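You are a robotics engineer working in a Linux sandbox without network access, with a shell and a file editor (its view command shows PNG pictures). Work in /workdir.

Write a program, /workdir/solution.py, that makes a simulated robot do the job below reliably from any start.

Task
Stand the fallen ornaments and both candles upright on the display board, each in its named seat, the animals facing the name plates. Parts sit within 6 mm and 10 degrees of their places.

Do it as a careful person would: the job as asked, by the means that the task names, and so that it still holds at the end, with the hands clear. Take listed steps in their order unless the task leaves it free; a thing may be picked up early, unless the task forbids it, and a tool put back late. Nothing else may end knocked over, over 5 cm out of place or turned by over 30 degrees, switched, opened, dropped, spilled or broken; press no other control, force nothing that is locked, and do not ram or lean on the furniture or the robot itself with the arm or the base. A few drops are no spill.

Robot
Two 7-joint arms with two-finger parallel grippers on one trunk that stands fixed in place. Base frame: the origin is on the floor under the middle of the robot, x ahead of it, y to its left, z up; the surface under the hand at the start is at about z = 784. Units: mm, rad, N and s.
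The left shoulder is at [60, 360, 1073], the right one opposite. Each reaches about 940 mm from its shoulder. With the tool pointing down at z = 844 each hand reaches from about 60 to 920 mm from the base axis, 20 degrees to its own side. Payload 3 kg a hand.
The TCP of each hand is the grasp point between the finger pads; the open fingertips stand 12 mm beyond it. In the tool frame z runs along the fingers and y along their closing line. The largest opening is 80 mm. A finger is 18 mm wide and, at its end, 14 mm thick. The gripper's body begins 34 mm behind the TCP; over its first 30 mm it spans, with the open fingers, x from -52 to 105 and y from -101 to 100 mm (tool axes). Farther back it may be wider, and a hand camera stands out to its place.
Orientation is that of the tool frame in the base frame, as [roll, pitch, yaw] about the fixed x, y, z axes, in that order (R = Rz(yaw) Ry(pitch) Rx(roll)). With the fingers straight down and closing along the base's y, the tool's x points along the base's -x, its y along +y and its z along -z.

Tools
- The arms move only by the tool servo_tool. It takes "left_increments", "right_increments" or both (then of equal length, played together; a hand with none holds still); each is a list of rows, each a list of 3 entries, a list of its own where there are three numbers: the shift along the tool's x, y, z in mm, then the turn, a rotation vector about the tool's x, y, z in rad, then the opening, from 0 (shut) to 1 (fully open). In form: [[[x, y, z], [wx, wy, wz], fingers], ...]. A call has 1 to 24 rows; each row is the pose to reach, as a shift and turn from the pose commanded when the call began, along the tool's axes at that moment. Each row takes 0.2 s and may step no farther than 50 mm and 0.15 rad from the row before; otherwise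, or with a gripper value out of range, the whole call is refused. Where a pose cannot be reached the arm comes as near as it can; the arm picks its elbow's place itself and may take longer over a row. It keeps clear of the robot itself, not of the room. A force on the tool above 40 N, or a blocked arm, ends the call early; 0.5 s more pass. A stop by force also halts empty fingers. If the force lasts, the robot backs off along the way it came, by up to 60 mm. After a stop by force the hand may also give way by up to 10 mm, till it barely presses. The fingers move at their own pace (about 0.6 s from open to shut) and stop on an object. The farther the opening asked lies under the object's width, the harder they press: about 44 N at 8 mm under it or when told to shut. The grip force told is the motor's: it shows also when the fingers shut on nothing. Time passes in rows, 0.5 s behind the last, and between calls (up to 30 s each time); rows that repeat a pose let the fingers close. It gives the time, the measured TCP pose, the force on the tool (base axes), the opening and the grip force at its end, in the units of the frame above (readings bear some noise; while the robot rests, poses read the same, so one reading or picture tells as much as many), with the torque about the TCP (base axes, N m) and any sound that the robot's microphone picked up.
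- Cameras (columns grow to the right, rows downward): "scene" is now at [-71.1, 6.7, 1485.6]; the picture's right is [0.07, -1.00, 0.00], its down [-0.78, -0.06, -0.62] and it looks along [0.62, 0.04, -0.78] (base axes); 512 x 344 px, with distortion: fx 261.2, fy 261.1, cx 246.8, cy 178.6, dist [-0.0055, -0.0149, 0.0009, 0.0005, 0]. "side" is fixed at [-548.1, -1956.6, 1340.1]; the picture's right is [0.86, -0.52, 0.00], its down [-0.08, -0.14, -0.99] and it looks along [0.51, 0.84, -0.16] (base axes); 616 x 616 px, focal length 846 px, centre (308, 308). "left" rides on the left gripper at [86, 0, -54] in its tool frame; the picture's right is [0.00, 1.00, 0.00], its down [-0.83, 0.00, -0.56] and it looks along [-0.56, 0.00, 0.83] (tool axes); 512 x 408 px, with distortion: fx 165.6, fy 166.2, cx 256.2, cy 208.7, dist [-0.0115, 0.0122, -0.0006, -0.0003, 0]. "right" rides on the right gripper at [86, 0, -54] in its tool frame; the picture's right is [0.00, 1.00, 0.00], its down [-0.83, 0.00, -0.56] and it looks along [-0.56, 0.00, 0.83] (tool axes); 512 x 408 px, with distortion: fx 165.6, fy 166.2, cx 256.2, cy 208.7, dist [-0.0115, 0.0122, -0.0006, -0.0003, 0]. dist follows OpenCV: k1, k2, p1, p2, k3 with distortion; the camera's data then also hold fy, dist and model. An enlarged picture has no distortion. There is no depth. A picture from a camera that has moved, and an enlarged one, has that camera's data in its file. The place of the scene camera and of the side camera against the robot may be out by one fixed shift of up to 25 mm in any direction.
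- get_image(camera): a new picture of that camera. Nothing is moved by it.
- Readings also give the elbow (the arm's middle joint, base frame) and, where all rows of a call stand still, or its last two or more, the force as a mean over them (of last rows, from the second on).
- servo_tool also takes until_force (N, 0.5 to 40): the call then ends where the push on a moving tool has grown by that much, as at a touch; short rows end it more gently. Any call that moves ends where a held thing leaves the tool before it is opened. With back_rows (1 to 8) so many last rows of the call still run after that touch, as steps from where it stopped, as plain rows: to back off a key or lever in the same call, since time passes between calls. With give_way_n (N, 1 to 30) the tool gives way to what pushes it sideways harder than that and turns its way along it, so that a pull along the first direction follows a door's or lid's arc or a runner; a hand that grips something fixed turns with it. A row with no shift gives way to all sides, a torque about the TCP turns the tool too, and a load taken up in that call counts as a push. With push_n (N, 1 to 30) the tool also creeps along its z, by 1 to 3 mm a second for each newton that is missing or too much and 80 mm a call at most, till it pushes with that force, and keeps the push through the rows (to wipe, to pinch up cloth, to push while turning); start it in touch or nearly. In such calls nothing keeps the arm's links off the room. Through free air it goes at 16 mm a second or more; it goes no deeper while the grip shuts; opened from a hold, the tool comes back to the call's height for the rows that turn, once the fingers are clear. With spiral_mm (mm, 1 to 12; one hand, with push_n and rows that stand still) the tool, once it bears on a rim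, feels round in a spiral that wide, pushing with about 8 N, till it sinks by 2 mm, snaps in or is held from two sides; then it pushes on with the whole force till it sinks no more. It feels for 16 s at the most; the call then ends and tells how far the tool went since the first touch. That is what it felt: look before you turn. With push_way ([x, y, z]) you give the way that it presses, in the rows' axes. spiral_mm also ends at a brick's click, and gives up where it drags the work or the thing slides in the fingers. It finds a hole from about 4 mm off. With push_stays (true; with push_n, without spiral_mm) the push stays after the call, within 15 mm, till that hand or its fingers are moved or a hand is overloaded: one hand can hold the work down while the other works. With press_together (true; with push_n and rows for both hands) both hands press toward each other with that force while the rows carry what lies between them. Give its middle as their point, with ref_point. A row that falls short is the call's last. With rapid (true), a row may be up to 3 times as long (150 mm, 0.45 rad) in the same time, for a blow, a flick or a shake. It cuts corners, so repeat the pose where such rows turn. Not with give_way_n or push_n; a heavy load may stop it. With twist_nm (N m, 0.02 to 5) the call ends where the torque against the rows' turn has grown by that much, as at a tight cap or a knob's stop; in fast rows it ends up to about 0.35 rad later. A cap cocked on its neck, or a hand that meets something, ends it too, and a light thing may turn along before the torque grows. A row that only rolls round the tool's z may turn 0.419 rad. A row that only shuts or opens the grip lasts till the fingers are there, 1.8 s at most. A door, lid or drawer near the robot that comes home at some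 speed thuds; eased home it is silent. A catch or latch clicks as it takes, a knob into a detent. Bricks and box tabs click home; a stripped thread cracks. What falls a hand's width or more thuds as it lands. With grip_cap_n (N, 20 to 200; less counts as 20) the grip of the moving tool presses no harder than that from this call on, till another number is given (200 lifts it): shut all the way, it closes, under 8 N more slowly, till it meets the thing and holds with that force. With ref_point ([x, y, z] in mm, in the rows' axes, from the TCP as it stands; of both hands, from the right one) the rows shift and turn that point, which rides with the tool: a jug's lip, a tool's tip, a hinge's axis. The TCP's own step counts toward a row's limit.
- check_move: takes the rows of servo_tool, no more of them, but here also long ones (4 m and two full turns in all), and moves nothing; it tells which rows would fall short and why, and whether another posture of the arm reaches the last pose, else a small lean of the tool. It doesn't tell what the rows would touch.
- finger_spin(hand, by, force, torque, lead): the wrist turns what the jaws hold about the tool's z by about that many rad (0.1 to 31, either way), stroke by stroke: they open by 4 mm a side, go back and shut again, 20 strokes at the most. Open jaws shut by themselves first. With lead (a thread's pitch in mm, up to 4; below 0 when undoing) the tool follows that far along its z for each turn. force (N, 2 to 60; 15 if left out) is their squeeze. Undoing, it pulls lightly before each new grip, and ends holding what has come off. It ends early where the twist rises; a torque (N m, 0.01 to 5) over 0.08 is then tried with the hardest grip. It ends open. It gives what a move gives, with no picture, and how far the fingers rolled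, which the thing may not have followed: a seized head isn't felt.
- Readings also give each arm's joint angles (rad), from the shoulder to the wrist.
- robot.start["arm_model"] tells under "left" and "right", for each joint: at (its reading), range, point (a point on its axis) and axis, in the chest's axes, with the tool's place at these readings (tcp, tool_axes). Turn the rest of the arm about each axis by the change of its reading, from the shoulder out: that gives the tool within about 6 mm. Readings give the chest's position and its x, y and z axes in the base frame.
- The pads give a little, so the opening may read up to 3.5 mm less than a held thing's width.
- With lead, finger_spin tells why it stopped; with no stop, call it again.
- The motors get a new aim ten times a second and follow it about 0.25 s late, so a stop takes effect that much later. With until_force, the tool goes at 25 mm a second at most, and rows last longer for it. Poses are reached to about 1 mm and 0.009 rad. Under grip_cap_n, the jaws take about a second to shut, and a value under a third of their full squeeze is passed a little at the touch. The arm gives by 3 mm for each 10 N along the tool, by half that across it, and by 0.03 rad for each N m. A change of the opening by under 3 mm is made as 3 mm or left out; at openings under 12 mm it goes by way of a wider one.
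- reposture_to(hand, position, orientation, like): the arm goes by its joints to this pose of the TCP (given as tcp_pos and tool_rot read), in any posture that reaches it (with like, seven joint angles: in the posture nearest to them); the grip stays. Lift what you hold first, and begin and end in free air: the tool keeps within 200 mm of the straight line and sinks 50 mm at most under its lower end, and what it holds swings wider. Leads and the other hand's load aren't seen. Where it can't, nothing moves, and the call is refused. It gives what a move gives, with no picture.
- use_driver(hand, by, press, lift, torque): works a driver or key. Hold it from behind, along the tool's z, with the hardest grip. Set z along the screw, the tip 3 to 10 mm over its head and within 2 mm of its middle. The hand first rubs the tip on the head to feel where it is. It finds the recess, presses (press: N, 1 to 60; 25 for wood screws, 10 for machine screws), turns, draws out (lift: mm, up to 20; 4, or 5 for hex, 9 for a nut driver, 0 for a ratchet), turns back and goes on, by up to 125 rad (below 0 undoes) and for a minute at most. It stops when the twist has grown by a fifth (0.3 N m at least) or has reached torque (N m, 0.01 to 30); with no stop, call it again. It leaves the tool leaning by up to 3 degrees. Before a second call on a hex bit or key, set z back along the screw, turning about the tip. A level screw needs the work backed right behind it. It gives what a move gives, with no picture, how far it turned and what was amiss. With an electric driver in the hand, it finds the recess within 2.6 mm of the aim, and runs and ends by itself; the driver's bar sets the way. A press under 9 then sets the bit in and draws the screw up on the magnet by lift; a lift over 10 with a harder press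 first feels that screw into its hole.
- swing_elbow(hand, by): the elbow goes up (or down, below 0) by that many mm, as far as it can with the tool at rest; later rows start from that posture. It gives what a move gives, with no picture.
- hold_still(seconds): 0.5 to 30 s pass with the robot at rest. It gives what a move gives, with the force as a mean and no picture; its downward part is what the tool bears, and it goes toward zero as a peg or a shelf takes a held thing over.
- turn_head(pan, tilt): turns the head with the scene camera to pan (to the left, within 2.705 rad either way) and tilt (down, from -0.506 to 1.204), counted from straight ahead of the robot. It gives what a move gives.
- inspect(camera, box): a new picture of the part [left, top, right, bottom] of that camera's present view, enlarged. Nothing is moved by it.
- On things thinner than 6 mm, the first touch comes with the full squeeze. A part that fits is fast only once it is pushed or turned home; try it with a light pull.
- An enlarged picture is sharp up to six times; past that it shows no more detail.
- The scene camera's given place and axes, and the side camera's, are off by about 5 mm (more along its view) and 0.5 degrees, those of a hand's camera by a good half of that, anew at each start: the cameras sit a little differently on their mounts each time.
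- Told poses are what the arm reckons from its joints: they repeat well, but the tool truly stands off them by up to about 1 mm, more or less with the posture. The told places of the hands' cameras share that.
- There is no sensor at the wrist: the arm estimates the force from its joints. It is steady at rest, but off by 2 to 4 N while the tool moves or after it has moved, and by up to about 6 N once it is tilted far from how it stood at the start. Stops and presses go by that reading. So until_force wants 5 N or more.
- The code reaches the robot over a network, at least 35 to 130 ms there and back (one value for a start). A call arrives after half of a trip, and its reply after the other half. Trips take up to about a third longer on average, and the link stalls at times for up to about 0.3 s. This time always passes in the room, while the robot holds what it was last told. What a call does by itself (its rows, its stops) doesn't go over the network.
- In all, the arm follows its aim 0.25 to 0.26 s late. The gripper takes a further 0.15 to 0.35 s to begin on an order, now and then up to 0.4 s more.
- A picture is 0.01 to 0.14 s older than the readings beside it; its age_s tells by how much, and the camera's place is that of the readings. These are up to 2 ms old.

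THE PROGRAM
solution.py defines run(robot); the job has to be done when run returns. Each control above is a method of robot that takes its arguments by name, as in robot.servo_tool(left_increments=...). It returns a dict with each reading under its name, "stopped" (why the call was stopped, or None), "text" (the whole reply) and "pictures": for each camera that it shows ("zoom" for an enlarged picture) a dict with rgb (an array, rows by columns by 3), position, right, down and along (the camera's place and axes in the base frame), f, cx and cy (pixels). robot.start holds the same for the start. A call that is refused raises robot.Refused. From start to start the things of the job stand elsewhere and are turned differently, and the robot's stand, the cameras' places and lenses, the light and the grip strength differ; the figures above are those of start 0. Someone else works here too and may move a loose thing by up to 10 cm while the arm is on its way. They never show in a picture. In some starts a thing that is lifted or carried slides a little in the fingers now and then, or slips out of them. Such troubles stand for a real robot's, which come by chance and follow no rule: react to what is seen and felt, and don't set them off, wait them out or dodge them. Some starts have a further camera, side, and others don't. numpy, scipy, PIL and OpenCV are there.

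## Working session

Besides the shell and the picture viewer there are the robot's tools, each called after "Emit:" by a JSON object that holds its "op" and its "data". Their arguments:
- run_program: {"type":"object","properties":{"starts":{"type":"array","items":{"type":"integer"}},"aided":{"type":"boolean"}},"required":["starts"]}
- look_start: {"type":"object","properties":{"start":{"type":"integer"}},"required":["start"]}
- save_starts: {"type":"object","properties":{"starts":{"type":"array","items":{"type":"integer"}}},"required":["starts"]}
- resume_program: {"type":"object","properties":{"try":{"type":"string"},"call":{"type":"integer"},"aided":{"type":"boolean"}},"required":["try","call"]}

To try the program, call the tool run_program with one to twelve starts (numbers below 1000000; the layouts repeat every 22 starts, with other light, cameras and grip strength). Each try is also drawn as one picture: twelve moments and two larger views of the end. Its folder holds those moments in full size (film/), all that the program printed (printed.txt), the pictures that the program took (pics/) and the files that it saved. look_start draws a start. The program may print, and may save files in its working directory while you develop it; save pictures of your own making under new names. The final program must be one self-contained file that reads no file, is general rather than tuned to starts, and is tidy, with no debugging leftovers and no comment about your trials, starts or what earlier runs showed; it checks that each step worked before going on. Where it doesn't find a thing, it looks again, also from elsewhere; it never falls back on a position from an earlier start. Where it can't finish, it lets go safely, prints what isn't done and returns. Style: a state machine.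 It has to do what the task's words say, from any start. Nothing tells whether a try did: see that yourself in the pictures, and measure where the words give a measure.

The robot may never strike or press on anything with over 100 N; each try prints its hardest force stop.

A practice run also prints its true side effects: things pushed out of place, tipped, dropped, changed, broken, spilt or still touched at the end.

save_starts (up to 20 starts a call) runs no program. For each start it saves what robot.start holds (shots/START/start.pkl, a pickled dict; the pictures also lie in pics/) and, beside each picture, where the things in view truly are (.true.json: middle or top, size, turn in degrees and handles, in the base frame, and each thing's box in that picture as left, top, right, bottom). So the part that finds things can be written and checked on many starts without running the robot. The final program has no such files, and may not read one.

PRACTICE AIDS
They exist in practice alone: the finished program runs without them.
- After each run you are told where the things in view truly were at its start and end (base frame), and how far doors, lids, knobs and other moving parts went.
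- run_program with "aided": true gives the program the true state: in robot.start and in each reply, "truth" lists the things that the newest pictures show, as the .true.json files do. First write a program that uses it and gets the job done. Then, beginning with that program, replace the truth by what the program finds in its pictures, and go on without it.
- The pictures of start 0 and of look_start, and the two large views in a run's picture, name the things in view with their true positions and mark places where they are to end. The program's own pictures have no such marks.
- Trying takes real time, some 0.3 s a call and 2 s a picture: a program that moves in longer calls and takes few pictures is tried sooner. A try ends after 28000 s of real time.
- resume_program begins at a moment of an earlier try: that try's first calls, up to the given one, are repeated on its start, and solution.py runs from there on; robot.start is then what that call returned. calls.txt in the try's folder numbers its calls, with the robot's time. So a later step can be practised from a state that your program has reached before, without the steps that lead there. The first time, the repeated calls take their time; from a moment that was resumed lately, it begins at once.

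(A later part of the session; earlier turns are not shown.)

```bash
cd /workdir && tools/lg 034_start37 270 300 260; echo; tools/lg 034_start40 255 330 260
```

```text
 sits True [-0.1 -0.5 -0.1 -0. -0.4 0.1] err[ 1.1 0.7 -1.1] tilt 0/0 yaw -180/-180.0
survey rhino call 594 view 179 t 1008 real 1593
 panda SEAT; rhino SEAT; lion SEAT; spray SEAT; candle SEAT; candle SEAT; tiger SEAT; pot [ 656. -207. 816.]
choose call 599 view 180 t 1018 real 1601
 locate pot [182, 181] [0.83 0.17] moved [3.35 1.8 ] err[-101.6 69.6 -63.1] tilt 84/84 yaw 4/-104.0
 plan pot left pass cost 9.8 [ 678. -211. 835. 178. 36. 166.] at [-19. 0. 64.] lean 120 w 72
pick pot call 604 view 183 t 1023 real 1609
 locate pot [183, 182, 181] [0.8 0.69 0.66] moved [2.87 2.1 ] err[-102.9 68. -61.1] tilt 84/84 yaw -13/-104.0
 grip off [-0.1 -0.2 0.1 -0.2 -0.1 -0.1] force [-0.6, -1.6, 0.6]
 grip 70.6 72.2 39.8 [-1.0, -1.1, 0.5]
lift pot call 614 view 184 t 1044 real 1628
route pot call 617 view 184 t 1052 real 1641
 plan pot left pass_on cost 4.8 [385. 18. 972. 0. 80. -90.] at [19. -0. 64.] lean 80 w 71
pass_on pot call 617 view 184 t 1052 real 1648
 stop 620 reposture_to left stopped (left hand): the held thing left the tool; the commanded pose [ 450.3 -82.1 1000. ] [ 3.2 -1.2 3.2]
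 HOPFAIL left [ 0.78 0.16 -0.02 2. 0.98 0.68 -0.77] [ 0.55 0.18 0.02 2.33 1.48 1.15 -1.83] [ 0.63 0.16 0.03 2.21 1.36 0.91 -1.49] 120.0 32.0 53.0 other [-0.2 -1. -0.03 2.85 -0.02 1.3 -0.21]
 TROUBLE the pot slipped out of the left hand
recover pot call 621 view 184 t 1066 real 1678
 SOUND 622 ['heard: thud']
survey pot call 622 view 184 t 1067 real 1679
 SOUND 623 ['heard: thud, thud']
 board [184] [ 0.97 -0.47 0. 0. 0. -0.07] 0.54
 WATCHSEAT lion 184 err[-1.4 -0.9 -0.8] tilt 0/0 yaw -180/-175.0
 panda SEAT; rhino SEAT; lion [523. -58. 825.]; spray SEAT; candle SEAT; candle SEAT; tiger [522. -98. 816.]; pot None
choose call 660 view 200 t 1147 real 1831
 locate lion [201, 200] [0.72 0.77] moved [2.18 4.74] err[ 0.5 -0.3 -0. ] tilt 0/0 yaw -175/-175.0
 sits True [-1.8 -1.5 0.2 -0. -0. 5.7] err[ 0.3 -0.1 -0.7] tilt 0/0 yaw -174/-175.0
survey lion call 667 view 202 t 1158 real 1842
 panda SEAT; rhino SEAT; lion SEAT; spray SEAT; candle SEAT; candle SEAT; tiger [522. -98. 816.]; pot None
choose call 702 view 216 t 1229 real 1948
 locate tiger [217, 216] [0.7 0.69] moved [3.72 1.58] err[ 0.4 0.1 -0.7] tilt 88/87 yaw -171/-171.0

 lower -0.5 [ 0.2 0.1 0.5 -0.1 -0.1 0.1] [1.3, -0.2, 1.2]
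 load candle [156, 157] [0.32 0.7 ] moved [ 0.1 0.3 -0.6 -0.1 -1.3 -0. ] err[ 0.4 -0.9 0.5] tilt 1/1 yaw -90/-84.0 w 50.9 1.1s
 sits True [-0.4 -0.9 0.1 -0.9 1. -0.1] err[ 0.4 -0.9 0.5] tilt 1/1 yaw -90/-84.0
verify candle call 533 view 160 t 864 real 1405
 locate candle [158, 159] [0.68 0.69] moved [0.33 0.95] err[0.6 0.3 0.5] tilt 1/0 yaw -90/-84.0
 sits True [-0.3 -0.4 0.1 -0.5 0.1 -0.1] err[0.6 0.4 0.5] tilt 0/0 yaw -90/-84.0
survey candle call 533 view 160 t 864 real 1407
 panda SEAT; rhino SEAT; lion SEAT; spray SEAT; candle SEAT; candle SEAT; tiger SEAT; pot [ 647. -236. 816.]
choose call 539 view 161 t 876 real 1418
 locate pot [163, 162] [0.73 0.4 ] moved [4.78 2.9 ] err[-101.6 69.5 -60.8] tilt 84/84 yaw -6/-105.0
 plan pot left pass cost 13.1 [ 643. -235. 834. -179. -36. -15.] at [-19. 0. 34.] lean 120 w 63
pick pot call 544 view 164 t 880 real 1431
 locate pot [164, 163, 162] [0.86 0.34 0.44] moved [3.33 3.28] err[-104.4 68. -61.9] tilt 86/84 yaw -36/-105.0
 grip off [-0.5 0.3 -0.1 0.2 -0.2 0.1] force [0.8, 0.2, 0.5]
 grip 63.8 62.9 26.3 [0.6, 0.1, 3.7]
lift pot call 554 view 165 t 901 real 1448
route pot call 557 view 165 t 908 real 1458
 plan pot left pass_on cost 4.5 [385. 23. 958. -0. -80. 90.] at [19. -0. 64.] lean 80 w 71
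pass_on pot call 557 view 165 t 908 real 1460
 stop 563 reposture_to right stopped (right hand): the force on the tool passed its limit at 40 N ( [ 313.1 -266.3 1020.3] [-0.4 -0.8 0.1]
 HOPFAIL right [-0.2 -1.01 -0.03 2.85 -0.02 1.29 -0.22] [-0. -0.4 -0.03 2.78 0.87 1.5 0. ] [-0.05 -0.58 -0.03 2.81 0.62 1.44 -0.06] 47.0 68.0 65.0 other [0.3 0.24 0.07 2.66 1.96 1.64 0.22]
 TROUBLE stopped (right hand): the force on the tool passed its limit at 40 N (the readings are from after the stop); the commanded pose is now the measured one
recover pot call 563 view 165 t 922 real 1482
lift pot call 564 view 165 t 924 real 1484
route pot call 564 view 165 t 924 real 1484
 plan pot left pass_on cost 5.8 [385. 23. 958. -0. -80. 90.] at [19. -0. 64.] lean 80 w 71
pass_on pot call 564 view 165 t 924 real 1488
 HOPFAIL right [-0.21 -1.01 -0.02 2.85 -0.02 1.29 -0.21] [-0. -0.4 -0.03 2.78 0.87 1.5 0. ] [-0.01 -0.42 -0.07 2.8 0.89 1.51 -0.04] 47.0 76.0 84.0 other [0.28 0.26 0.05 2.67 1.97 1.65 0.21]
 TROUBLE the right hand did not arrive
recover pot call 566 view 165 t 928 real 1492
lift pot call 568 view 165 t 930 real 1496
route pot call 568 view 165 t 930 real 1496
 plan pot left pass_on cost 7.3 [385. 23. 958. -0. -80. 90.] at [19. -0. 64.] lean 80 w 71
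pass_on pot call 568 view 165 t 930 real 1499
 stop 570 reposture_to right stopped (right hand): the force on the tool passed its limit at 40 N ( [ 313.5 -266.5 1021.1] [-0.4 -0.1 1.2]
 HOPFAIL right [-0.2 -1.01 -0.03 2.85 -0.02 1.29 -0.21] [-0. -0.4 -0.03 2.78 0.87 1.5 0.01] [-0.05 -0.57 -0.03 2.8 0.62 1.45 -0.04] 47.0 69.0 67.0 other [0.3 0.24 0.07 2.66 1.96 1.64 0.22]
 TROUBLE stopped (right hand): the force on the tool passed its limit at 40 N (the readings are from after the stop); the commanded pose is now the measured one
recover pot call 570 view 165 t 934 real 1503
lift pot call 571 view 165 t 936 real 1505
route pot call 571 view 165 t 936 real 1505
 plan pot left pass_on cost 7.8 [385. 23. 958. -0. -80. 90.] at [19. -0. 64.] lean 80 w 71
pass_on pot call 571 view 165 t 936 real 1506
 stop 574 reposture_to right stopped (right hand): the arm was blocked; the commanded pose is now t [ 268.9 -415.2 965.5] [-1.4 -1.6 -0.4]
 HOPFAIL right [ 0.37 -0.54 -0.21 2.87 -0.52 1.5 -0.01] [ 0.95 -0.08 -0.4 2.88 -1.01 1.71 0.19] [ 0.45 -0.46 -0.23 2.87 -0.6 1.53 0.02] 37.0 67.0 40.0 other [0.3 0.25 0.07 2.66 1.96 1.64 0.21]
 TROUBLE stopped (right hand): the arm was blocked; the commanded pose is now the measured one
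recover pot call 574 view 165 t 940 real 1512
lift pot call 575 view 165 t 942 real 1514
route pot call 575 view 165 t 942 real 1514
 plan pot left place cost 0.6 [376. 11. 835. 180. -36. 150.] None
place pot call 575 view 165 t 942 real 1515
 watch (np.float64(7.0), array([ 48., -311., 75.])) 0.5s
 load pot [166, 167] [0.63 0.73] moved [ 11.2 -0.1 9.8 3.4 -10.7 -5. ] err[ 98.8 -89.4 -38. ] tilt 95/94 yaw -26/66.0 w 61.0 2.4s
 load pot [168, 169] [0.59 0.78] moved [ 1.3 0.5 -0.1 0. -4.1 0.4] err[ 83.2 -97.3 -52.9] tilt 88/87 yaw 166/60.0 w 60.9 2.8s
lift pot call 590 view 170 t 967 real 1560
route pot call 591 view 170 t 969 real 1562
 plan pot left place cost 1.1 [ 328. -7. 833. -179. -51. 114.] None
place pot call 591 view 170 t 969 real 1564
 watch (np.float64(7.5), array([-248., -65., 61.])) 0.5s
 board [171, 172, 173] [-7.59 -0.04 -0. -0. -0. -2.29] 0.97
 board [171, 172, 173] [ 0.38 -0.02 -0. -0. -0. -0.3 ] 0.97
 board [171, 172, 173] [ 2.3 0.55 -0. -0. -0. 0.07] 0.97
 board [171, 172, 173] [-0.03 0. -0. -0. -0. -0.01] 0.97
 load pot [174, 175] [0.68 0.75] moved [ 1.1 0.1 -2. -0.8 -8.6 0.3] err[ 26.6 -129.7 -39.8] tilt 93/93 yaw -68/30.0 w 60.8 2.0s
 load pot [176, 177] [0.61 0.66] moved [ 1.8 0.3 -0.1 0.4 -4.5 0.3] err[ 23.8 -124.7 -53.5] tilt 88/87 yaw 145/30.0 w 60.8 2.4s
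 load pot [178, 179] [0.58 0.71] moved [-0.4 0.1 0. -0.2 -2.6 0.1] err[ 24.3 -125. -55. ] tilt 87/86 yaw 123/30.0 w 60.8 4.3s
 TROUBLE no clear way for the right hand
recover pot call 618 view 180 t 1000 real 1641
lift pot call 624 view 180 t 1019 real 1672
route pot call 624 view 180 t 1019 real 1672
 plan pot left place cost 1.1 [ 328. -7. 829. -179. -67. 115.] None
place pot call 624 view 180 t 1019 real 1681
 watch (np.float64(6.9), array([311., 22., 81.])) 0.7s
 load pot [181, 182] [0.55 0.79] moved [ 2.7 -0.5 -0.3 -0.1 -9.7 1.2] err[ 25. -129.1 -39. ] tilt 94/94 yaw -85/29.0 w 60.7 4.2s
 load pot [183, 184] [0.66 0.77] moved [ 1.1 0.1 -0.8 -0.2 -4.2 -0.4] err[ 23.9 -124.7 -53.8] tilt 88/87 yaw 127/30.0 w 60.7 1.7s
lift pot call 636 view 185 t 1041 real 1746
```

View /workdir/runs/034_start37/film.png

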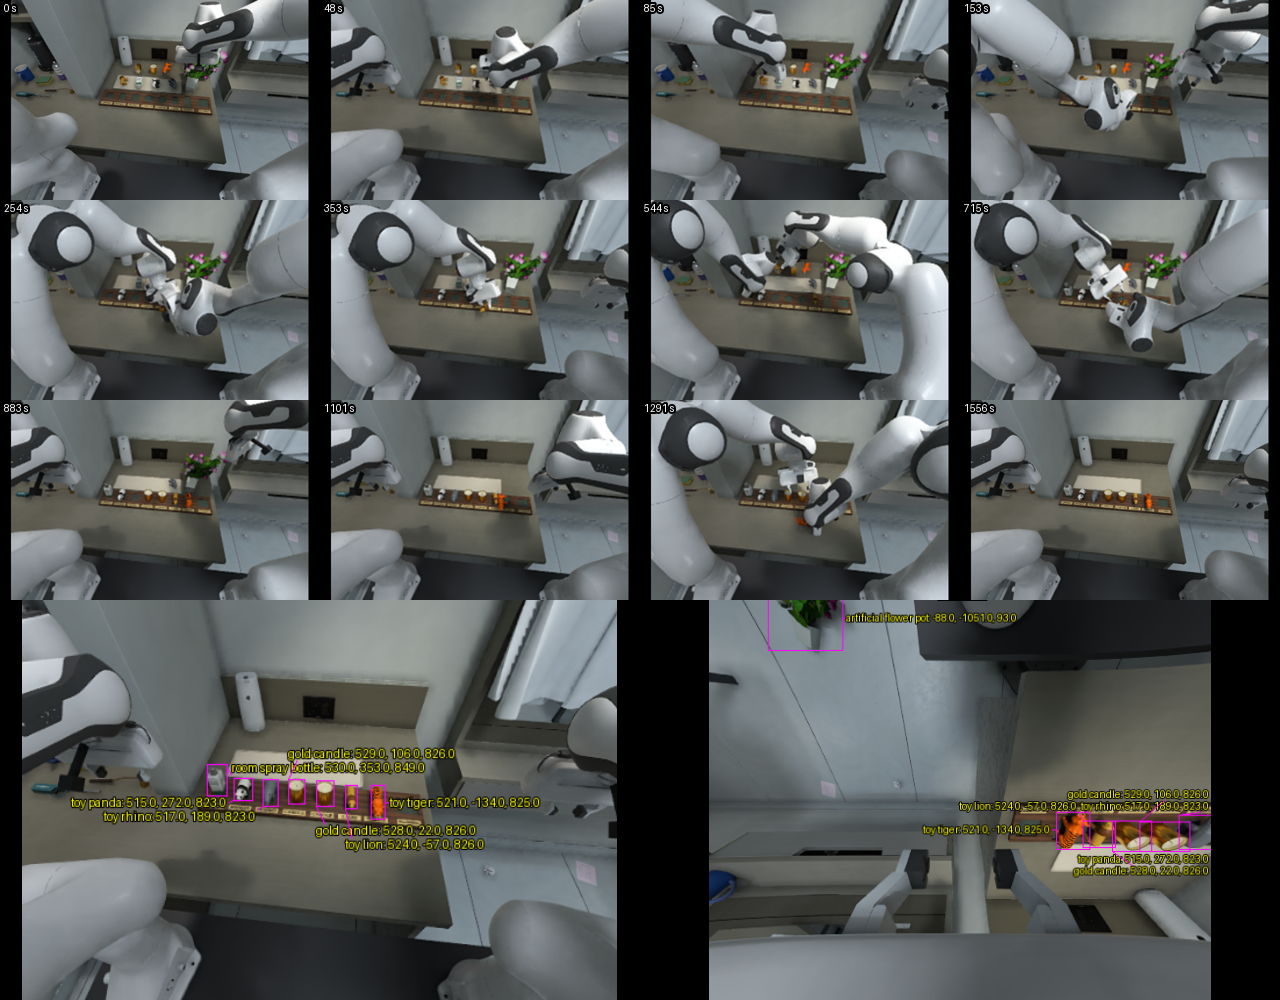

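```bash
cd /workdir && ls runs/034_start40/film runs/034_start40 | head -40; sed -n 555,580p runs/034_start40/calls.txt | cut -c1-260; cat src/36_room.py src/30_arm.py
```

```text
runs/034_start40:
calls.txt
film
film.png
log.txt
pics
printed.txt
rec.pkl
solution.py

runs/034_start40/film:
00_0s.png
01_37s.png
02_86s.png
03_135s.png
04_195s.png
05_274s.png
06_424s.png
07_583s.png
08_722s.png
09_846s.png
10_1046s.png
11_1208s.png
555 902.5 s servo_tool
556 905.1 s servo_tool
557 907.7 s servo_tool
558 913.2 s reposture_to
559 914.7 s reposture_to
560 917.2 s reposture_to
561 919.3 s reposture_to
562 920.4 s servo_tool
563 922.2 s reposture_to
564 923.8 s reposture_to
565 925.7 s reposture_to
566 927.7 s reposture_to
567 929.0 s reposture_to
568 930.4 s reposture_to
569 932.3 s reposture_to
570 934.0 s reposture_to
571 935.7 s reposture_to
572 937.5 s reposture_to
573 939.3 s reposture_to
574 940.5 s reposture_to
575 942.3 s reposture_to
576 944.5 s reposture_to
577 945.9 s reposture_to
578 947.4 s reposture_to
579 949.4 s reposture_to
580 952.0 s reposture_to


# ---------------------------------------------- the board and the room round it
# Places are in the board's frame: origin in the middle of its top, x away from the name plates.
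# The room's frame is the board's as it is first found.

TABLE_HEIGHT = 784.0
BOARD_HALF = np.array([65.0, 340.0])
BOARD_THICKNESS = 17.0
POCKET_DEPTH, FELT_DEPTH = 6.0, 3.2
PLATE_X, PLATE_Z, PLATE_HALF = -51.5, 1.0, np.array([9.45, 34.4])
SEAT_X = 11.0
TABLE_TOP = (((-340, -380), (417, 385)), ((-340, 0), (-20, 520)))
FURNITURE = (
    ((-333, -369, -800), (417, 1200, -BOARD_THICKNESS)),                      # table
    ((412, -1500, -800), (700, 1500, 1500)),                                  # wall
    ((-28, 377, -20), (417, 513, 1500)),                                      # pillar
    ((-90, 505, -20), (417, 1200, 1500)),                                     # other people's things
    ((200, -1500, -800), (417, -495, -40)),                                   # dresser
    ((355, -1500, -40), (417, -495, 1500)),                                   # mirror
    ((220, -1500, 140), (417, -510, 1500)))                                   # curtain
BOARD_BOX = ((*-BOARD_HALF, -BOARD_THICKNESS), (*BOARD_HALF, 0))
BEHIND_BOARD = ((70, -480, -20), (417, 385, 205))
FRESHENER = Shape.strung(np.array([0, 0, 20, 46]), np.array([0, 0, 185, 46]))
ROBOT_STAND = ((-400, -500, 0), (170, 500, 742))                              # in the base frame


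class Seat:
    def __init__(self, name, y, length, width):
        self.name, self.centre, self.half = name, np.array([SEAT_X, y, 0.0]), np.array([length, width]) / 2
        self.round = name == "candle"

    def poses(self, board):
        """The ways in which its thing may stand in it; an animal has one, facing the name plate."""
        folds = SHAPES[self.name].folds
        return np.array([board @ pose(turn(Z, 180 + 360 * k / folds), self.centre - Z * POCKET_DEPTH) for k in range(folds)])


SEATS = [Seat("spray", 289.6, 38.7, 38.7), Seat("panda", 206.7, 54.6, 36.2), Seat("rhino", 123.8, 57.6, 39.2),
         Seat("candle", 40.8, 53.1, 53.1), Seat("candle", -42.2, 53.1, 53.1), Seat("lion", -123.3, 57.1, 31.2),
         Seat("tiger", -200.4, 87.9, 33.2), Seat("pot", -295.6, 59.5, 59.5)]

# The pot comes last, because its flowers overhang the seats beside it.
ORDER = ("panda", "rhino", "lion", "spray", "candle", "candle", "tiger", "pot")


# ------------------------------------------------------- the robot's own body

OPENING = 80.0
PAD_MIDDLE, FINGERTIP = 3.0, 12.0
WRIST_BALLS = np.array([(0, 0, -135, 46), (0, 0, -175, 46), (0, 0, -210, 47), (42, 55, -140, 30),
                        (42, -55, -140, 30), (0, 80, -120, 16), (0, -80, -120, 16)], float)


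class Gripper:
    """The hand's outline in its tool frame, for one opening."""

    known = {}

    def __init__(self, opening):
        half, same = opening / 2, np.eye(4)
        fingers = [(side, low, high) for side in (same, pose(turn(Z, 180))) for low, high in (
            ((-9, half, -7), (9, half + 14, FINGERTIP)),
            ((-10, half + 3, -15), (10, half + 20, -7)),
            ((-10.5, half + 3, -34), (10.5, half + 26.5, -15)))]
        body = [(same, (-20, -101, -46), (20, 101, -34)),
                (same, (-25, -102, -114), (25, 102, -46)),
                (same, (-53, -16, -84), (-25, 16, -41)),
                (pose(turn(Y, -34), (90.5, 0, -64.5)), (-12.5, -16, -16), (12.5, 16, 16)),
                (pose(turn(Y, -21), (52, 0, -82)), (-30, -7, -7), (30, 7, 7))]
        self.in_view = Boxes(fingers + [(same, (-20, -101, -46), (11, 101, -35.5))])
        self.boxes = Boxes(fingers + body)
        self.points = np.pad(self.boxes.edge_points(26), ((0, 0), (0, 1)))
        self.fine_points = np.pad(self.boxes.edge_points(6), ((0, 0), (0, 1)))

    @classmethod
    def at(cls, opening):
        opening = round(float(np.clip(opening, 0, OPENING)))
        if opening not in cls.known:
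            cls.known[opening] = cls(opening)
        return cls.known[opening]


class Obstacles:
    """Boxes and balls that a hand, its arm and its load have to keep clear of."""

    def __init__(self, boxes, balls):
        self.boxes = Boxes(boxes)
        self.balls = np.vstack([*balls, NOTHING])

    def near(self, balls, reach=60):
        centres, radii = balls[..., :3].reshape(-1, 3), balls[..., 3:].reshape(-1, 1)
        low, high = (centres - radii).min(0) - reach, (centres + radii).max(0) + reach
        inside = ((self.balls[:, :3] + self.balls[:, 3:] > low) & (self.balls[:, :3] - self.balls[:, 3:] < high)).all(1)
        inside[-1] = True
        return self.balls[inside]

    def hide(self, eye, points):
        return screened(eye, points, self.balls) | self.boxes.cut(eye, points, 0)

    def ball_gap(self, balls):
        """Clearance of each set of balls (n, k, 4)."""
        to_boxes = (self.boxes.distance(balls[..., :3]) - balls[..., 3]).min(1)
        return np.minimum(to_boxes, ball_gaps(balls, self.near(balls)))

    def hand_gap(self, tools, opening):
        """Clearance of the gripper and its wrist at each tool pose (n, 4, 4)."""
        gripper = Gripper.at(opening)
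        points = move_balls(tools, gripper.points)
        near = self.near(points)
        to_balls = (gripper.boxes.distance(apply(inverse(tools), near[:, :3])) - near[:, 3]).min(1)
        to_boxes = self.boxes.distance(points[..., :3]).min(1)
        return np.minimum(np.minimum(to_balls, to_boxes), self.ball_gap(move_balls(tools, WRIST_BALLS)))


class Arm:
    """Kinematics and rough outline of one arm, from the robot's arm model."""

    REST = np.array([0, -0.3, 0, 2.2, 0, 1.2, -0.4])
    STIFFNESS = np.array([0.05, 0.1, 0.6, 0, 0.15, 0, 0.02])
    ELBOW_STRETCHED = 0.64

    def __init__(self, model, chest):
        self.at = np.array(model["at"])
        self.low, self.high = np.array(model["range"]).T
        self.low[3] = self.ELBOW_STRETCHED
        self.points = apply(chest, model["point"])
        self.axes = unit(model["axis"]) @ chest[:3, :3].T
        self.tool = chest @ pose(Rotation.from_matrix(np.array(model["tool_axes"]).T).as_matrix(), model["tcp"])
        self.cross = np.array([np.cross(np.eye(3), axis) for axis in self.axes])
        self.shoulder = self.points[1]
        self.column = np.array([(*(self.shoulder - Z * drop), radius)
                                for drop, radius in ((0, 125), (110, 70), (190, 75), (270, 100))])
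        upper, elbow, wrist = self.points[2], self.points[3], self.points[4]
        back = self.axes[4] * np.sign(self.axes[4] @ (elbow - wrist))
        inward = -self.axes[5] * np.sign(self.shoulder[1])
        balls = [(2, self.shoulder + (upper - self.shoulder) * t, 66) for t in (0.45, 0.75)]
        balls += [(3, elbow + self.axes[3] * side, 62) for side in (-50, 50)]
        balls += [(4, wrist + back * along + inward * side, radius) for along, side, radius in (
            (330, 0, 62), (270, 0, 60), (215, 15, 60), (165, 60, 50), (115, 82, 44), (65, 88, 46),
            (0, 78, 55), (0, 30, 56), (0, 0, 54))]
        self.link = np.array([link for link, _, _ in balls])
        self.balls = np.array([(*centre, radius) for _, centre, radius in balls])

    def links(self, joints):
        """Motion of each link from the model's posture: (n, 7, 4, 4) for joints (n, 7)."""
        angle = (joints - self.at)[..., None, None]
        steps = np.zeros(joints.shape + (4, 4))
        steps[..., :3, :3] = np.eye(3) + np.sin(angle) * self.cross + (1 - np.cos(angle)) * (self.cross @ self.cross)
        steps[..., :3, 3] = self.points - np.einsum("nkij,kj->nki", steps[..., :3, :3], self.points)
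        steps[..., 3, 3] = 1
        for k in range(1, 7):
            steps[:, k] = steps[:, k - 1] @ steps[:, k]
        return steps

    def outline(self, joints):
        """Tool poses and the balls of the links."""
        links = self.links(joints)
        own = links[:, self.link]
        balls = np.tile(self.balls, (len(joints), 1, 1))
        balls[..., :3] = np.einsum("nkij,kj->nki", own[..., :3, :3], self.balls[:, :3]) + own[..., :3, 3]
        return links[:, 6] @ self.tool, balls

    def load_gap(self, tools, links, load):
        """Clearance of a load (balls in the tool frame) from the arm itself, at each of its outlines."""
        own = np.concatenate([links[:, :-4], np.tile(self.column, (len(links), 1, 1))], 1)
        return ball_gaps(move_balls(inverse(tools), own), load)

    def refine(self, tools, joints, rounds, relax):
        """Damped least squares from the given joints; returns the joints and which of them arrived."""
        joints = joints.copy()
        for k in range(rounds):
            links = self.links(joints)
            now = links[:, 6] @ self.tool
            error = np.hstack([(tools[:, :3, 3] - now[:, :3, 3]) / 300,
                               rotvec(tools[:, :3, :3] @ np.swapaxes(now[:, :3, :3], 1, 2))])
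            axes = np.einsum("nkij,kj->nki", links[..., :3, :3], self.axes)
            points = np.einsum("nkij,kj->nki", links[..., :3, :3], self.points) + links[..., :3, 3]
            jacobian = np.concatenate([np.cross(axes, now[:, None, :3, 3] - points) / 300, axes], 2)
            pull = np.zeros_like(joints)
            if relax and k < rounds - 6:
                pull = 0.6 * self.STIFFNESS * (self.REST - joints)
                pull += np.maximum(0, self.low + 0.4 - joints) - np.maximum(0, joints - self.high + 0.4)
            rest = error - np.einsum("nki,nk->ni", jacobian, pull)
            solved = np.linalg.solve(np.swapaxes(jacobian, 1, 2) @ jacobian + 1e-3 * np.eye(6), rest[..., None])
            step = pull + (jacobian @ solved)[..., 0]
            step *= np.minimum(1, 0.5 / np.maximum(np.abs(step).max(1, keepdims=True), 1e-9))
            joints = np.clip(joints + step, self.low + 0.08, self.high - 0.08)
        return joints, np.linalg.norm(error, axis=1) < 0.003

    def postures(self, tools):
        """Several postures for each tool pose (n, k, 7) and their costs (n, k), infinite where there is none."""
        seeds = np.array([(0, 0.1, 0, 2.0, q5, 1.2, q7) for q5 in (-1.2, 1.2) for q7 in (-2.6, -0.8, 1.0)])
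        seeds = np.tile(seeds, (len(tools), 1, 1))
        wrist = apply(tools, (0, 0, -200)) - self.shoulder
        seeds[..., 0] = np.arctan2(wrist[:, 1], wrist[:, 0])[:, None] * self.axes[0, 2]
        joints, found = self.refine(np.repeat(tools, seeds.shape[1], 0), seeds.reshape(-1, 7), 32, True)
        return joints.reshape(seeds.shape), np.where(found, self.awkwardness(joints), np.inf).reshape(seeds.shape[:2])

    def awkwardness(self, joints):
        slack = np.minimum(joints - self.low, self.high - joints)
        swung_back = np.maximum(0, np.abs(joints[..., 0]) - 1.5)
        return (self.STIFFNESS * (joints - self.REST) ** 2 + 20 * np.maximum(0, 0.4 - slack) ** 2).sum(-1) + 6 * swung_back ** 2

    def follow(self, joints, tools):
        """Joints along a run of tool poses, or None where the arm cannot follow."""
        path, found = self.refine(tools, np.tile(joints, (len(tools), 1)), 14, False)
        return path if found.all() else None
```

View /workdir/runs/034_start40/film.png

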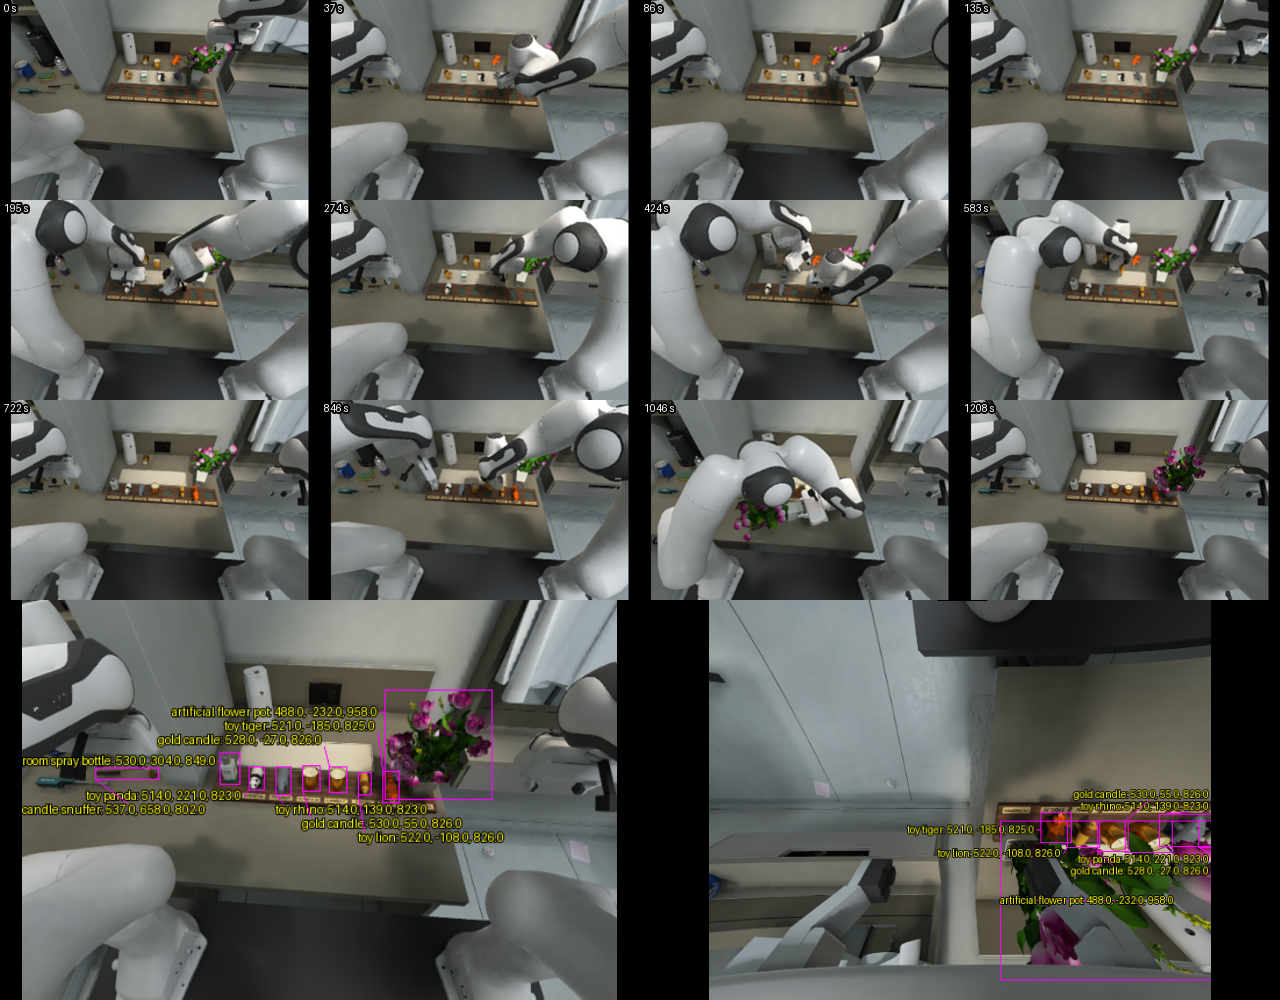

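```bash
cd /workdir && grep -l "passed its limit\|was blocked" runs/03*/log.txt runs/02[5-9]*/log.txt; for f in $(grep -l "passed its limit\|was blocked" runs/03*/log.txt); do echo $f; grep -A1 "stop.*passed its limit\|stop.*was blocked" $f | tr -s ' ' | cut -c1-240; done
cp solution.py /tmp/sol_034.py
cat > solution.py <<'EOF'
import numpy as np
from PIL import Image
def run(robot):
    s=robot.start
    print({k:v for k,v in s.items() if k not in('pictures','text','arm_model','truth')})
    for c in ('scene','side','right','left'):
        try:
            r=robot.get_image(camera=c); Image.fromarray(r['pictures'][c]['rgb']).save(f'look_{c}.png'); print(c,[t for t in r.get('truth') or () if 'pot' in t['name']])
        except Exception as e: print(c,e)
EOF
```

```text
runs/030_start11/log.txt
runs/030_start12/log.txt
runs/031_start21/log.txt
runs/032_start23/log.txt
runs/032_start27/log.txt
runs/032_start31/log.txt
runs/033_start120/log.txt
runs/034_start40/log.txt
runs/026_start1/log.txt
runs/026_start13/log.txt
runs/026_start8/log.txt
runs/029_start13/log.txt
runs/030_start11/log.txt
 stop 321 servo_tool left stopped in row 1 (left hand): the force on the tool passed its limit a [529.6 355. 868. ] [ 3.1 -2. 1.4]
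verify spray call 324 view 103 t 497 real 724
runs/030_start12/log.txt
 stop 655 servo_tool right stopped in row 12 (right hand): the arm was blocked (hand on something [327.5 167.3 887.6] [1.6 1.9 0.7]
 TROUBLE stopped in row 12 (right hand): the arm was blocked (hand on something outside); the commanded pose is now the measured one
recover pot call 655 view 187 t 1065 real 1434
runs/031_start21/log.txt
 stop 380 servo_tool left stopped in row 1 (left hand): the force on the tool passed its limit a [530. 355.4 868. ] [-0.4 -1.3 2.7]
verify spray call 383 view 117 t 589 real 789
runs/032_start23/log.txt
 stop 682 reposture_to right stopped (left hand): the force on the tool passed its limit at 50 N (t [ 334.3 -177. 1006.2] [-0.3 -4.6 2.3]
 HOPFAIL right [-0. -0.37 -0.03 2.77 0.88 1.51 -0.01] [ 0.1 -0.06 -0.03 2.73 1.33 1.61 0.09] [ 0.04 -0.21 -0.07 2.77 1.13 1.58 0.01] 79.0 53.0 79.0 other [ 0.25 0.22 0.08 2.68 1.96 1.64 -2.9 ]
 TROUBLE stopped (left hand): the force on the tool passed its limit at 50 N (the readings are from after the stop); the commanded pose is now the measured one
recover pot call 682 view 199 t 1190 real 1644
--
 stop 687 reposture_to right stopped (left hand): the force on the tool passed its limit at 48 N (t [ 340.6 -157.1 1003.4] [1.2 0.2 1.4]
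 HOPFAIL right [-0. -0.37 -0.03 2.77 0.88 1.51 -0.01] [ 0.2 0.26 -0.02 2.69 1.78 1.72 0.19] [ 0.06 -0.12 -0.05 2.74 1.21 1.63 0.01] 73.0 51.0 59.0 other [ 0.26 0.2 0.09 2.68 1.98 1.61 -2.9 ]
 TROUBLE stopped (left hand): the force on the tool passed its limit at 48 N (the readings are from after the stop); the commanded pose is now the measured one
recover pot call 687 view 199 t 1199 real 1656
--
 stop 693 reposture_to right stopped (left hand): the force on the tool passed its limit at 44 N (t [ 342.9 -148.1 1001. ] [-1.9 -5.1 3.6]
 HOPFAIL right [-0. -0.37 -0.02 2.77 0.88 1.51 -0.01] [ 0.1 -0.06 -0.02 2.73 1.33 1.61 0.09] [ 0.07 -0.07 -0.04 2.73 1.28 1.66 0.02] 69.0 46.0 53.0 other [ 0.26 0.2 0.09 2.68 1.97 1.6 -2.88]
 TROUBLE stopped (left hand): the force on the tool passed its limit at 44 N (the readings are from after the stop); the commanded pose is now the measured one
recover pot call 693 view 199 t 1209 real 1668
--
 stop 698 reposture_to right stopped (left hand): the force on the tool passed its limit at 52 N (t [ 222.7 -430.8 1055.8] [-3.1 2.4 2.5]
 HOPFAIL right [ 0.2 -0.59 -0.58 2.53 -0.02 2.03 0.17] [ 0.87 -0.14 -0.42 2.72 -0.69 2.21 0.53] [ 0.64 -0.28 -0.47 2.66 -0.47 2.15 0.41] 59.0 24.0 24.0 other [ 0.27 0.21 0.1 2.67 1.95 1.61 -2.91]
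 TROUBLE stopped (left hand): the force on the tool passed its limit at 52 N (the readings are from after the stop); the commanded pose is now the measured one
recover pot call 698 view 199 t 1218 real 1679
--
 stop 784 reposture_to right stopped (left hand): the force on the tool passed its limit at 55 N (t [ 328.8 -209.3 1016.4] [-0.8 -4. 2.8]
 HOPFAIL right [ 0.01 -0.43 -0.03 2.79 0.88 1.45 0.03] [ 0.23 0.14 -0.04 2.73 1.78 1.61 0.26] [ 0.03 -0.44 -0.06 2.82 0.95 1.43 0.02] 88.0 52.0 88.0 other [ 0.3 0.15 0.06 2.68 1.92 1.51 -2.78]
 TROUBLE stopped (left hand): the force on the tool passed its limit at 55 N (the readings are from after the stop); the commanded pose is now the measured one
recover pot call 784 view 220 t 1370 real 1874
--
 stop 789 reposture_to right stopped (left hand): the force on the tool passed its limit at 44 N (t [ 333.2 -194.6 1012.9] [0.7 0.7 1.6]
 HOPFAIL right [ 0.01 -0.43 -0.04 2.79 0.88 1.45 0.03] [ 0.23 0.14 -0.04 2.73 1.78 1.61 0.26] [ 0.05 -0.38 -0.07 2.81 1.02 1.45 0.02] 89.0 51.0 85.0 other [ 0.3 0.15 0.07 2.69 1.95 1.5 -2.79]
 TROUBLE stopped (left hand): the force on the tool passed its limit at 44 N (the readings are from after the stop); the commanded pose is now the measured one
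recover pot call 789 view 220 t 1379 real 1882
--
 stop 797 reposture_to right stopped (left hand): the force on the tool passed its limit at 48 N (t [ 330.9 -198.3 1017.1] [-2.4 -1.2 1.7]
 HOPFAIL right [ 0.01 -0.43 -0.03 2.79 0.88 1.45 0.03] [ 0.23 0.14 -0.04 2.73 1.78 1.61 0.26] [ 0.04 -0.35 -0.08 2.79 1. 1.5 0. ] 96.0 54.0 95.0 other [ 0.29 0.18 0.06 2.68 1.93 1.55 -2.84]
 TROUBLE stopped (left hand): the force on the tool passed its limit at 48 N (the readings are from after the stop); the commanded pose is now the measured one
recover pot call 797 view 220 t 1394 real 1897
 stop 798 reposture_to right stopped (left hand): the force on the tool passed its limit at 47 N (t [ 322.5 -238. 1027.1] [-2.6 -8.9 4.8]
 HOPFAIL right [ 0.04 -0.35 -0.08 2.79 1. 1.5 0. ] [-0.09 -0.68 -0.05 2.82 0.49 1.4 -0.11] [-0.01 -0.52 -0.1 2.82 0.84 1.44 -0.07] 82.0 53.0 83.0 other [ 0.31 0.17 0.09 2.69 1.98 1.52 -2.87]
 TROUBLE stopped (left hand): the force on the tool passed its limit at 47 N (the readings are from after the stop); the commanded pose is now the measured one
recover pot call 798 view 220 t 1395 real 1899
runs/032_start27/log.txt
 stop 731 reposture_to right stopped (right hand): the force on the tool passed its limit at 40 N ( [ 486.6 -13.4 1006. ] [0.2 0.5 5.3]
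 HOPFAIL right [ 0.26 -0.46 0.01 2.52 -0.24 1.09 -0.8 ] [ 0.72 0.08 0.05 2.19 -0.46 0.89 -1.38] [ 0.61 0.07 0.15 2.18 -0.47 0.9 -1.37] 95.0 51.0 54.0 other [-0.2 -1. -0.03 2.85 -0.02 1.3 -0.21]
 TROUBLE stopped (right hand): the force on the tool passed its limit at 40 N (the readings are from after the stop); the commanded pose is now the measured one
recover lion call 731 view 230 t 1207 real 1728
--
 stop 860 reposture_to left stopped (left hand): the force on the tool passed its limit at 40 N (t [497.6 67.8 953.6] [ 0.6 1.4 -0.8]
 HOPFAIL left [ 0.53 -0.05 0.03 2.41 -0.03 0.75 -0.95] [ 0.56 0.14 0.05 2.25 -0.01 0.75 -1.13] [ 0.49 0.1 0.1 2.28 -0.01 0.76 -1.09] 111.0 42.0 61.0 other [-0.21 -1. -0.03 2.85 -0.03 1.3 -0.21]
 TROUBLE stopped (left hand): the force on the tool passed its limit at 40 N (the readings are from after the stop); the commanded pose is now the measured one
recover pot call 860 view 303 t 1394 real 1950
--
 stop 875 reposture_to left stopped (left hand): the force on the tool passed its limit at 40 N (t [484.5 44.7 964.6] [0.1 4.5 5.4]
 HOPFAIL left [ 0.5 -0.16 0.09 2.59 -0.35 0.42 -1.84] [ 0.6 0.06 0.04 2.47 -0.36 0.29 -2.53] [ 0.56 -0. 0.07 2.51 -0.23 0.28 -2.56] 89.0 44.0 51.0 other [-0.2 -1. -0.03 2.85 -0.02 1.3 -0.21]
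 TROUBLE stopped (left hand): the force on the tool passed its limit at 40 N (the readings are from after the stop); the commanded pose is now the measured one
recover pot call 875 view 312 t 1420 real 1979
runs/032_start31/log.txt
 stop 341 servo_tool left stopped in row 1 (left hand): the force on the tool passed its limit a [529.6 352.8 867.1] [ 0. -0.1 0.9]
verify spray call 345 view 108 t 581 real 823
runs/033_start120/log.txt
 stop 272 servo_tool left stopped in row 1 (left hand): the force on the tool passed its limit a [529.5 352.6 867.4] [ 2.4 -0.1 0.4]
verify spray call 276 view 90 t 460 real 848
runs/034_start40/log.txt
 stop 563 reposture_to right stopped (right hand): the force on the tool passed its limit at 40 N ( [ 313.1 -266.3 1020.3] [-0.4 -0.8 0.1]
 HOPFAIL right [-0.2 -1.01 -0.03 2.85 -0.02 1.29 -0.22] [-0. -0.4 -0.03 2.78 0.87 1.5 0. ] [-0.05 -0.58 -0.03 2.81 0.62 1.44 -0.06] 47.0 68.0 65.0 other [0.3 0.24 0.07 2.66 1.96 1.64 0.22]
 TROUBLE stopped (right hand): the force on the tool passed its limit at 40 N (the readings are from after the stop); the commanded pose is now the measured one
recover pot call 563 view 165 t 922 real 1482
--
 stop 570 reposture_to right stopped (right hand): the force on the tool passed its limit at 40 N ( [ 313.5 -266.5 1021.1] [-0.4 -0.1 1.2]
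 HOPFAIL right [-0.2 -1.01 -0.03 2.85 -0.02 1.29 -0.21] [-0. -0.4 -0.03 2.78 0.87 1.5 0.01] [-0.05 -0.57 -0.03 2.8 0.62 1.45 -0.04] 47.0 69.0 67.0 other [0.3 0.24 0.07 2.66 1.96 1.64 0.22]
 TROUBLE stopped (right hand): the force on the tool passed its limit at 40 N (the readings are from after the stop); the commanded pose is now the measured one
recover pot call 570 view 165 t 934 real 1503
--
 stop 574 reposture_to right stopped (right hand): the arm was blocked; the commanded pose is now t [ 268.9 -415.2 965.5] [-1.4 -1.6 -0.4]
 HOPFAIL right [ 0.37 -0.54 -0.21 2.87 -0.52 1.5 -0.01] [ 0.95 -0.08 -0.4 2.88 -1.01 1.71 0.19] [ 0.45 -0.46 -0.23 2.87 -0.6 1.53 0.02] 37.0 67.0 40.0 other [0.3 0.25 0.07 2.66 1.96 1.64 0.21]
 TROUBLE stopped (right hand): the arm was blocked; the commanded pose is now the measured one
recover pot call 574 view 165 t 940 real 1512
```

Emit:
{"op": "resume_program", "data": {"try": "034_start40", "call": 563, "aided": true}}

```text
start 40: the program ran to its end; ended at 923 s after 4 calls; force stops 1, the hardest at 40 N; side effects: flower pot is still touched; picture: runs/035_start40/film.png
truly, at the start (base frame, mm): room spray bottle middle [674.0, 141.0, 806.0], turned -85.0 degrees; toy panda middle [672.0, 25.0, 807.0], turned -2.0 degrees; toy rhino middle [671.0, -92.0, 809.0], turned -172.0 degrees; gold candle middle [836.0, 146.0, 809.0], turned -91.0 degrees; gold candle middle [792.0, 58.0, 815.0], turned -86.0 degrees; toy lion middle [672.0, 252.0, 803.0], turned 6.0 degrees; toy tiger middle [872.0, -87.0, 801.0], turned 167.0 degrees; artificial flower pot middle [763.0, -275.0, 877.0], turned -104.0 degrees; lighter trigger middle [472.0, 843.0, 794.0], slid to -0.0 (shut 0.0, open 7.0); gas lighter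 middle [475.0, 812.0, 794.0], turned -90.0 degrees; candle snuffer middle [537.0, 658.0, 802.0], turned -88.0 degrees; display board middle [518.0, 15.0, 792.0], turned -90.0 degrees; top desk drawer middle [389.0, 766.0, 647.0], slid to 0.0 (shut 0.0, open 360.0); sponge middle [615.0, 810.0, 800.0]
truly, at the end (base frame, mm): room spray bottle middle [530.0, 304.0, 849.0], turned 0.0 degrees; toy panda middle [514.0, 221.0, 823.0], turned -180.0 degrees; toy rhino middle [514.0, 139.0, 823.0], turned 179.0 degrees; gold candle middle [528.0, -27.0, 826.0], turned -84.0 degrees; gold candle middle [530.0, 55.0, 826.0], turned -86.0 degrees; toy lion middle [522.0, -108.0, 826.0], turned 179.0 degrees; toy tiger middle [521.0, -185.0, 825.0], turned -180.0 degrees; artificial flower pot middle [343.0, -54.0, 1069.0], turned -179.0 degrees; display board middle [518.0, 15.0, 792.0], turned -90.0 degrees; flat tray middle [673.0, 80.0, 788.0], turned -90.0 degrees
truly, parts that move: lighter trigger slides from 0 (shut) to 7 (open) mm: -0 at the start, -0 to -0 on the way, -0 at the end; top desk drawer slides from 0 (shut) to 360 (open) mm: 0 at the start, 0 to 0 on the way, 0 at the end; small spray bottle trigger turns from 0 (shut) to 20 (open) degrees: -0 at the start, -0 to -0 on the way, -0 at the end; air freshener lid catch slides from 0 (shut) to 4 (open) mm: -0 at the start, -0 to -0 on the way, -0 at the end; air freshener lid turns from 0 (shut) to 92 (open) degrees: -0 at the start, -0 to -0 on the way, -0 at the end; spray button slides from 0 (shut) to 2 (open) mm: -0 at the start, -0 to -0 on the way, -0 at the end; socket switch turns from -6 (shut) to 6 (open) degrees: -6 at the start, -6 to -6 on the way, -6 at the end
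{'stopped': 'stopped (right hand): the force on the tool passed its limit at 40 N (the readings are from after the stop); the commanded pose is now the measured one', 'time_s': 922.2, 'left_tcp_pos': [384.8, 23.2, 957.5], 'left_tool_rot': [0.0, -1.4, 1.569], 'left_contact_force': [-2.0, -0.1, -1.4], 'left_wrist_torque': [0.41, 0.19, 0.24], 'left_width': 63.6, 'left_gripper_force': 26.4, 'left_joint angles': [0.302, 0.244, 0.066, 2.656, 1.958, 1.639, 0.22], 'left_elbow': [207.9, 308.2, 1360.0], 'right_tcp_pos': [313.2, -266.4, 1020.4], 'right_tool_rot': [2.526, -0.518, 3.039], 'right_contact_force': [-0.4, -0.8, 0.1], 'right_wrist_torque': [0.06, -0.1, -0.21], 'right_width': 79.9, 'right_gripper_force': 0.0, 'right_joint angles': [-0.052, -0.576, -0.033, 2.806, 0.62, 1.44, -0.058], 'right_elbow': [-43.0, -357.0, 1383.1], 'chest position': [-0.1, -0.0, 1073.0], 'chest axes': [[1.0, 0.0001, 0.0001], [-0.0001, 1.0, 0.0001], [-0.0001, -0.0001, 1.0]], 'head pan, tilt': [0.075, 0.92], 'stops so far': '1, the hardest at 40 N', 'stopped (right hand)': 'the force on the tool passed its limit at 40 N (the readings are from after the stop); the commanded pose is now the measured one'}
scene [{'name': 'artificial flower pot', 'centre': [343.0, -54.0, 1069.0], 'size': [278.0, 215.0, 326.0], 'yaw': -179.0, 'tilt': 49, 'foot_top_z': [878.0, 1260.0]}]
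side [{'name': 'artificial flower pot', 'centre': [343.0, -54.0, 1069.0], 'size': [278.0, 215.0, 326.0], 'yaw': -179.0, 'tilt': 49, 'foot_top_z': [878.0, 1260.0]}]
right [{'name': 'artificial flower pot', 'centre': [343.0, -54.0, 1069.0], 'size': [278.0, 215.0, 326.0], 'yaw': -179.0, 'tilt': 49, 'foot_top_z': [878.0, 1260.0]}]
left [{'name': 'artificial flower pot', 'centre': [343.0, -54.0, 1069.0], 'size': [278.0, 215.0, 326.0], 'yaw': -179.0, 'tilt': 49, 'foot_top_z': [878.0, 1260.0]}]
```

```bash
cd /workdir && cp /tmp/sol_034.py solution.py && python3 -c "
from PIL import Image
ims=[Image.open(f'runs/035_start40/look_{c}.png') for c in ('scene','side','right','left')]
W=Image.new('RGB',(1400,1100))
W.paste(ims[0].resize((768,516)),(0,0)); W.paste(ims[1],(780,0)); W.paste(ims[2].resize((600,478)),(0,620)); W.paste(ims[3].resize((600,478)),(700,620)); W.save('viz/m.png')" && echo ok
```

```text
ok
```

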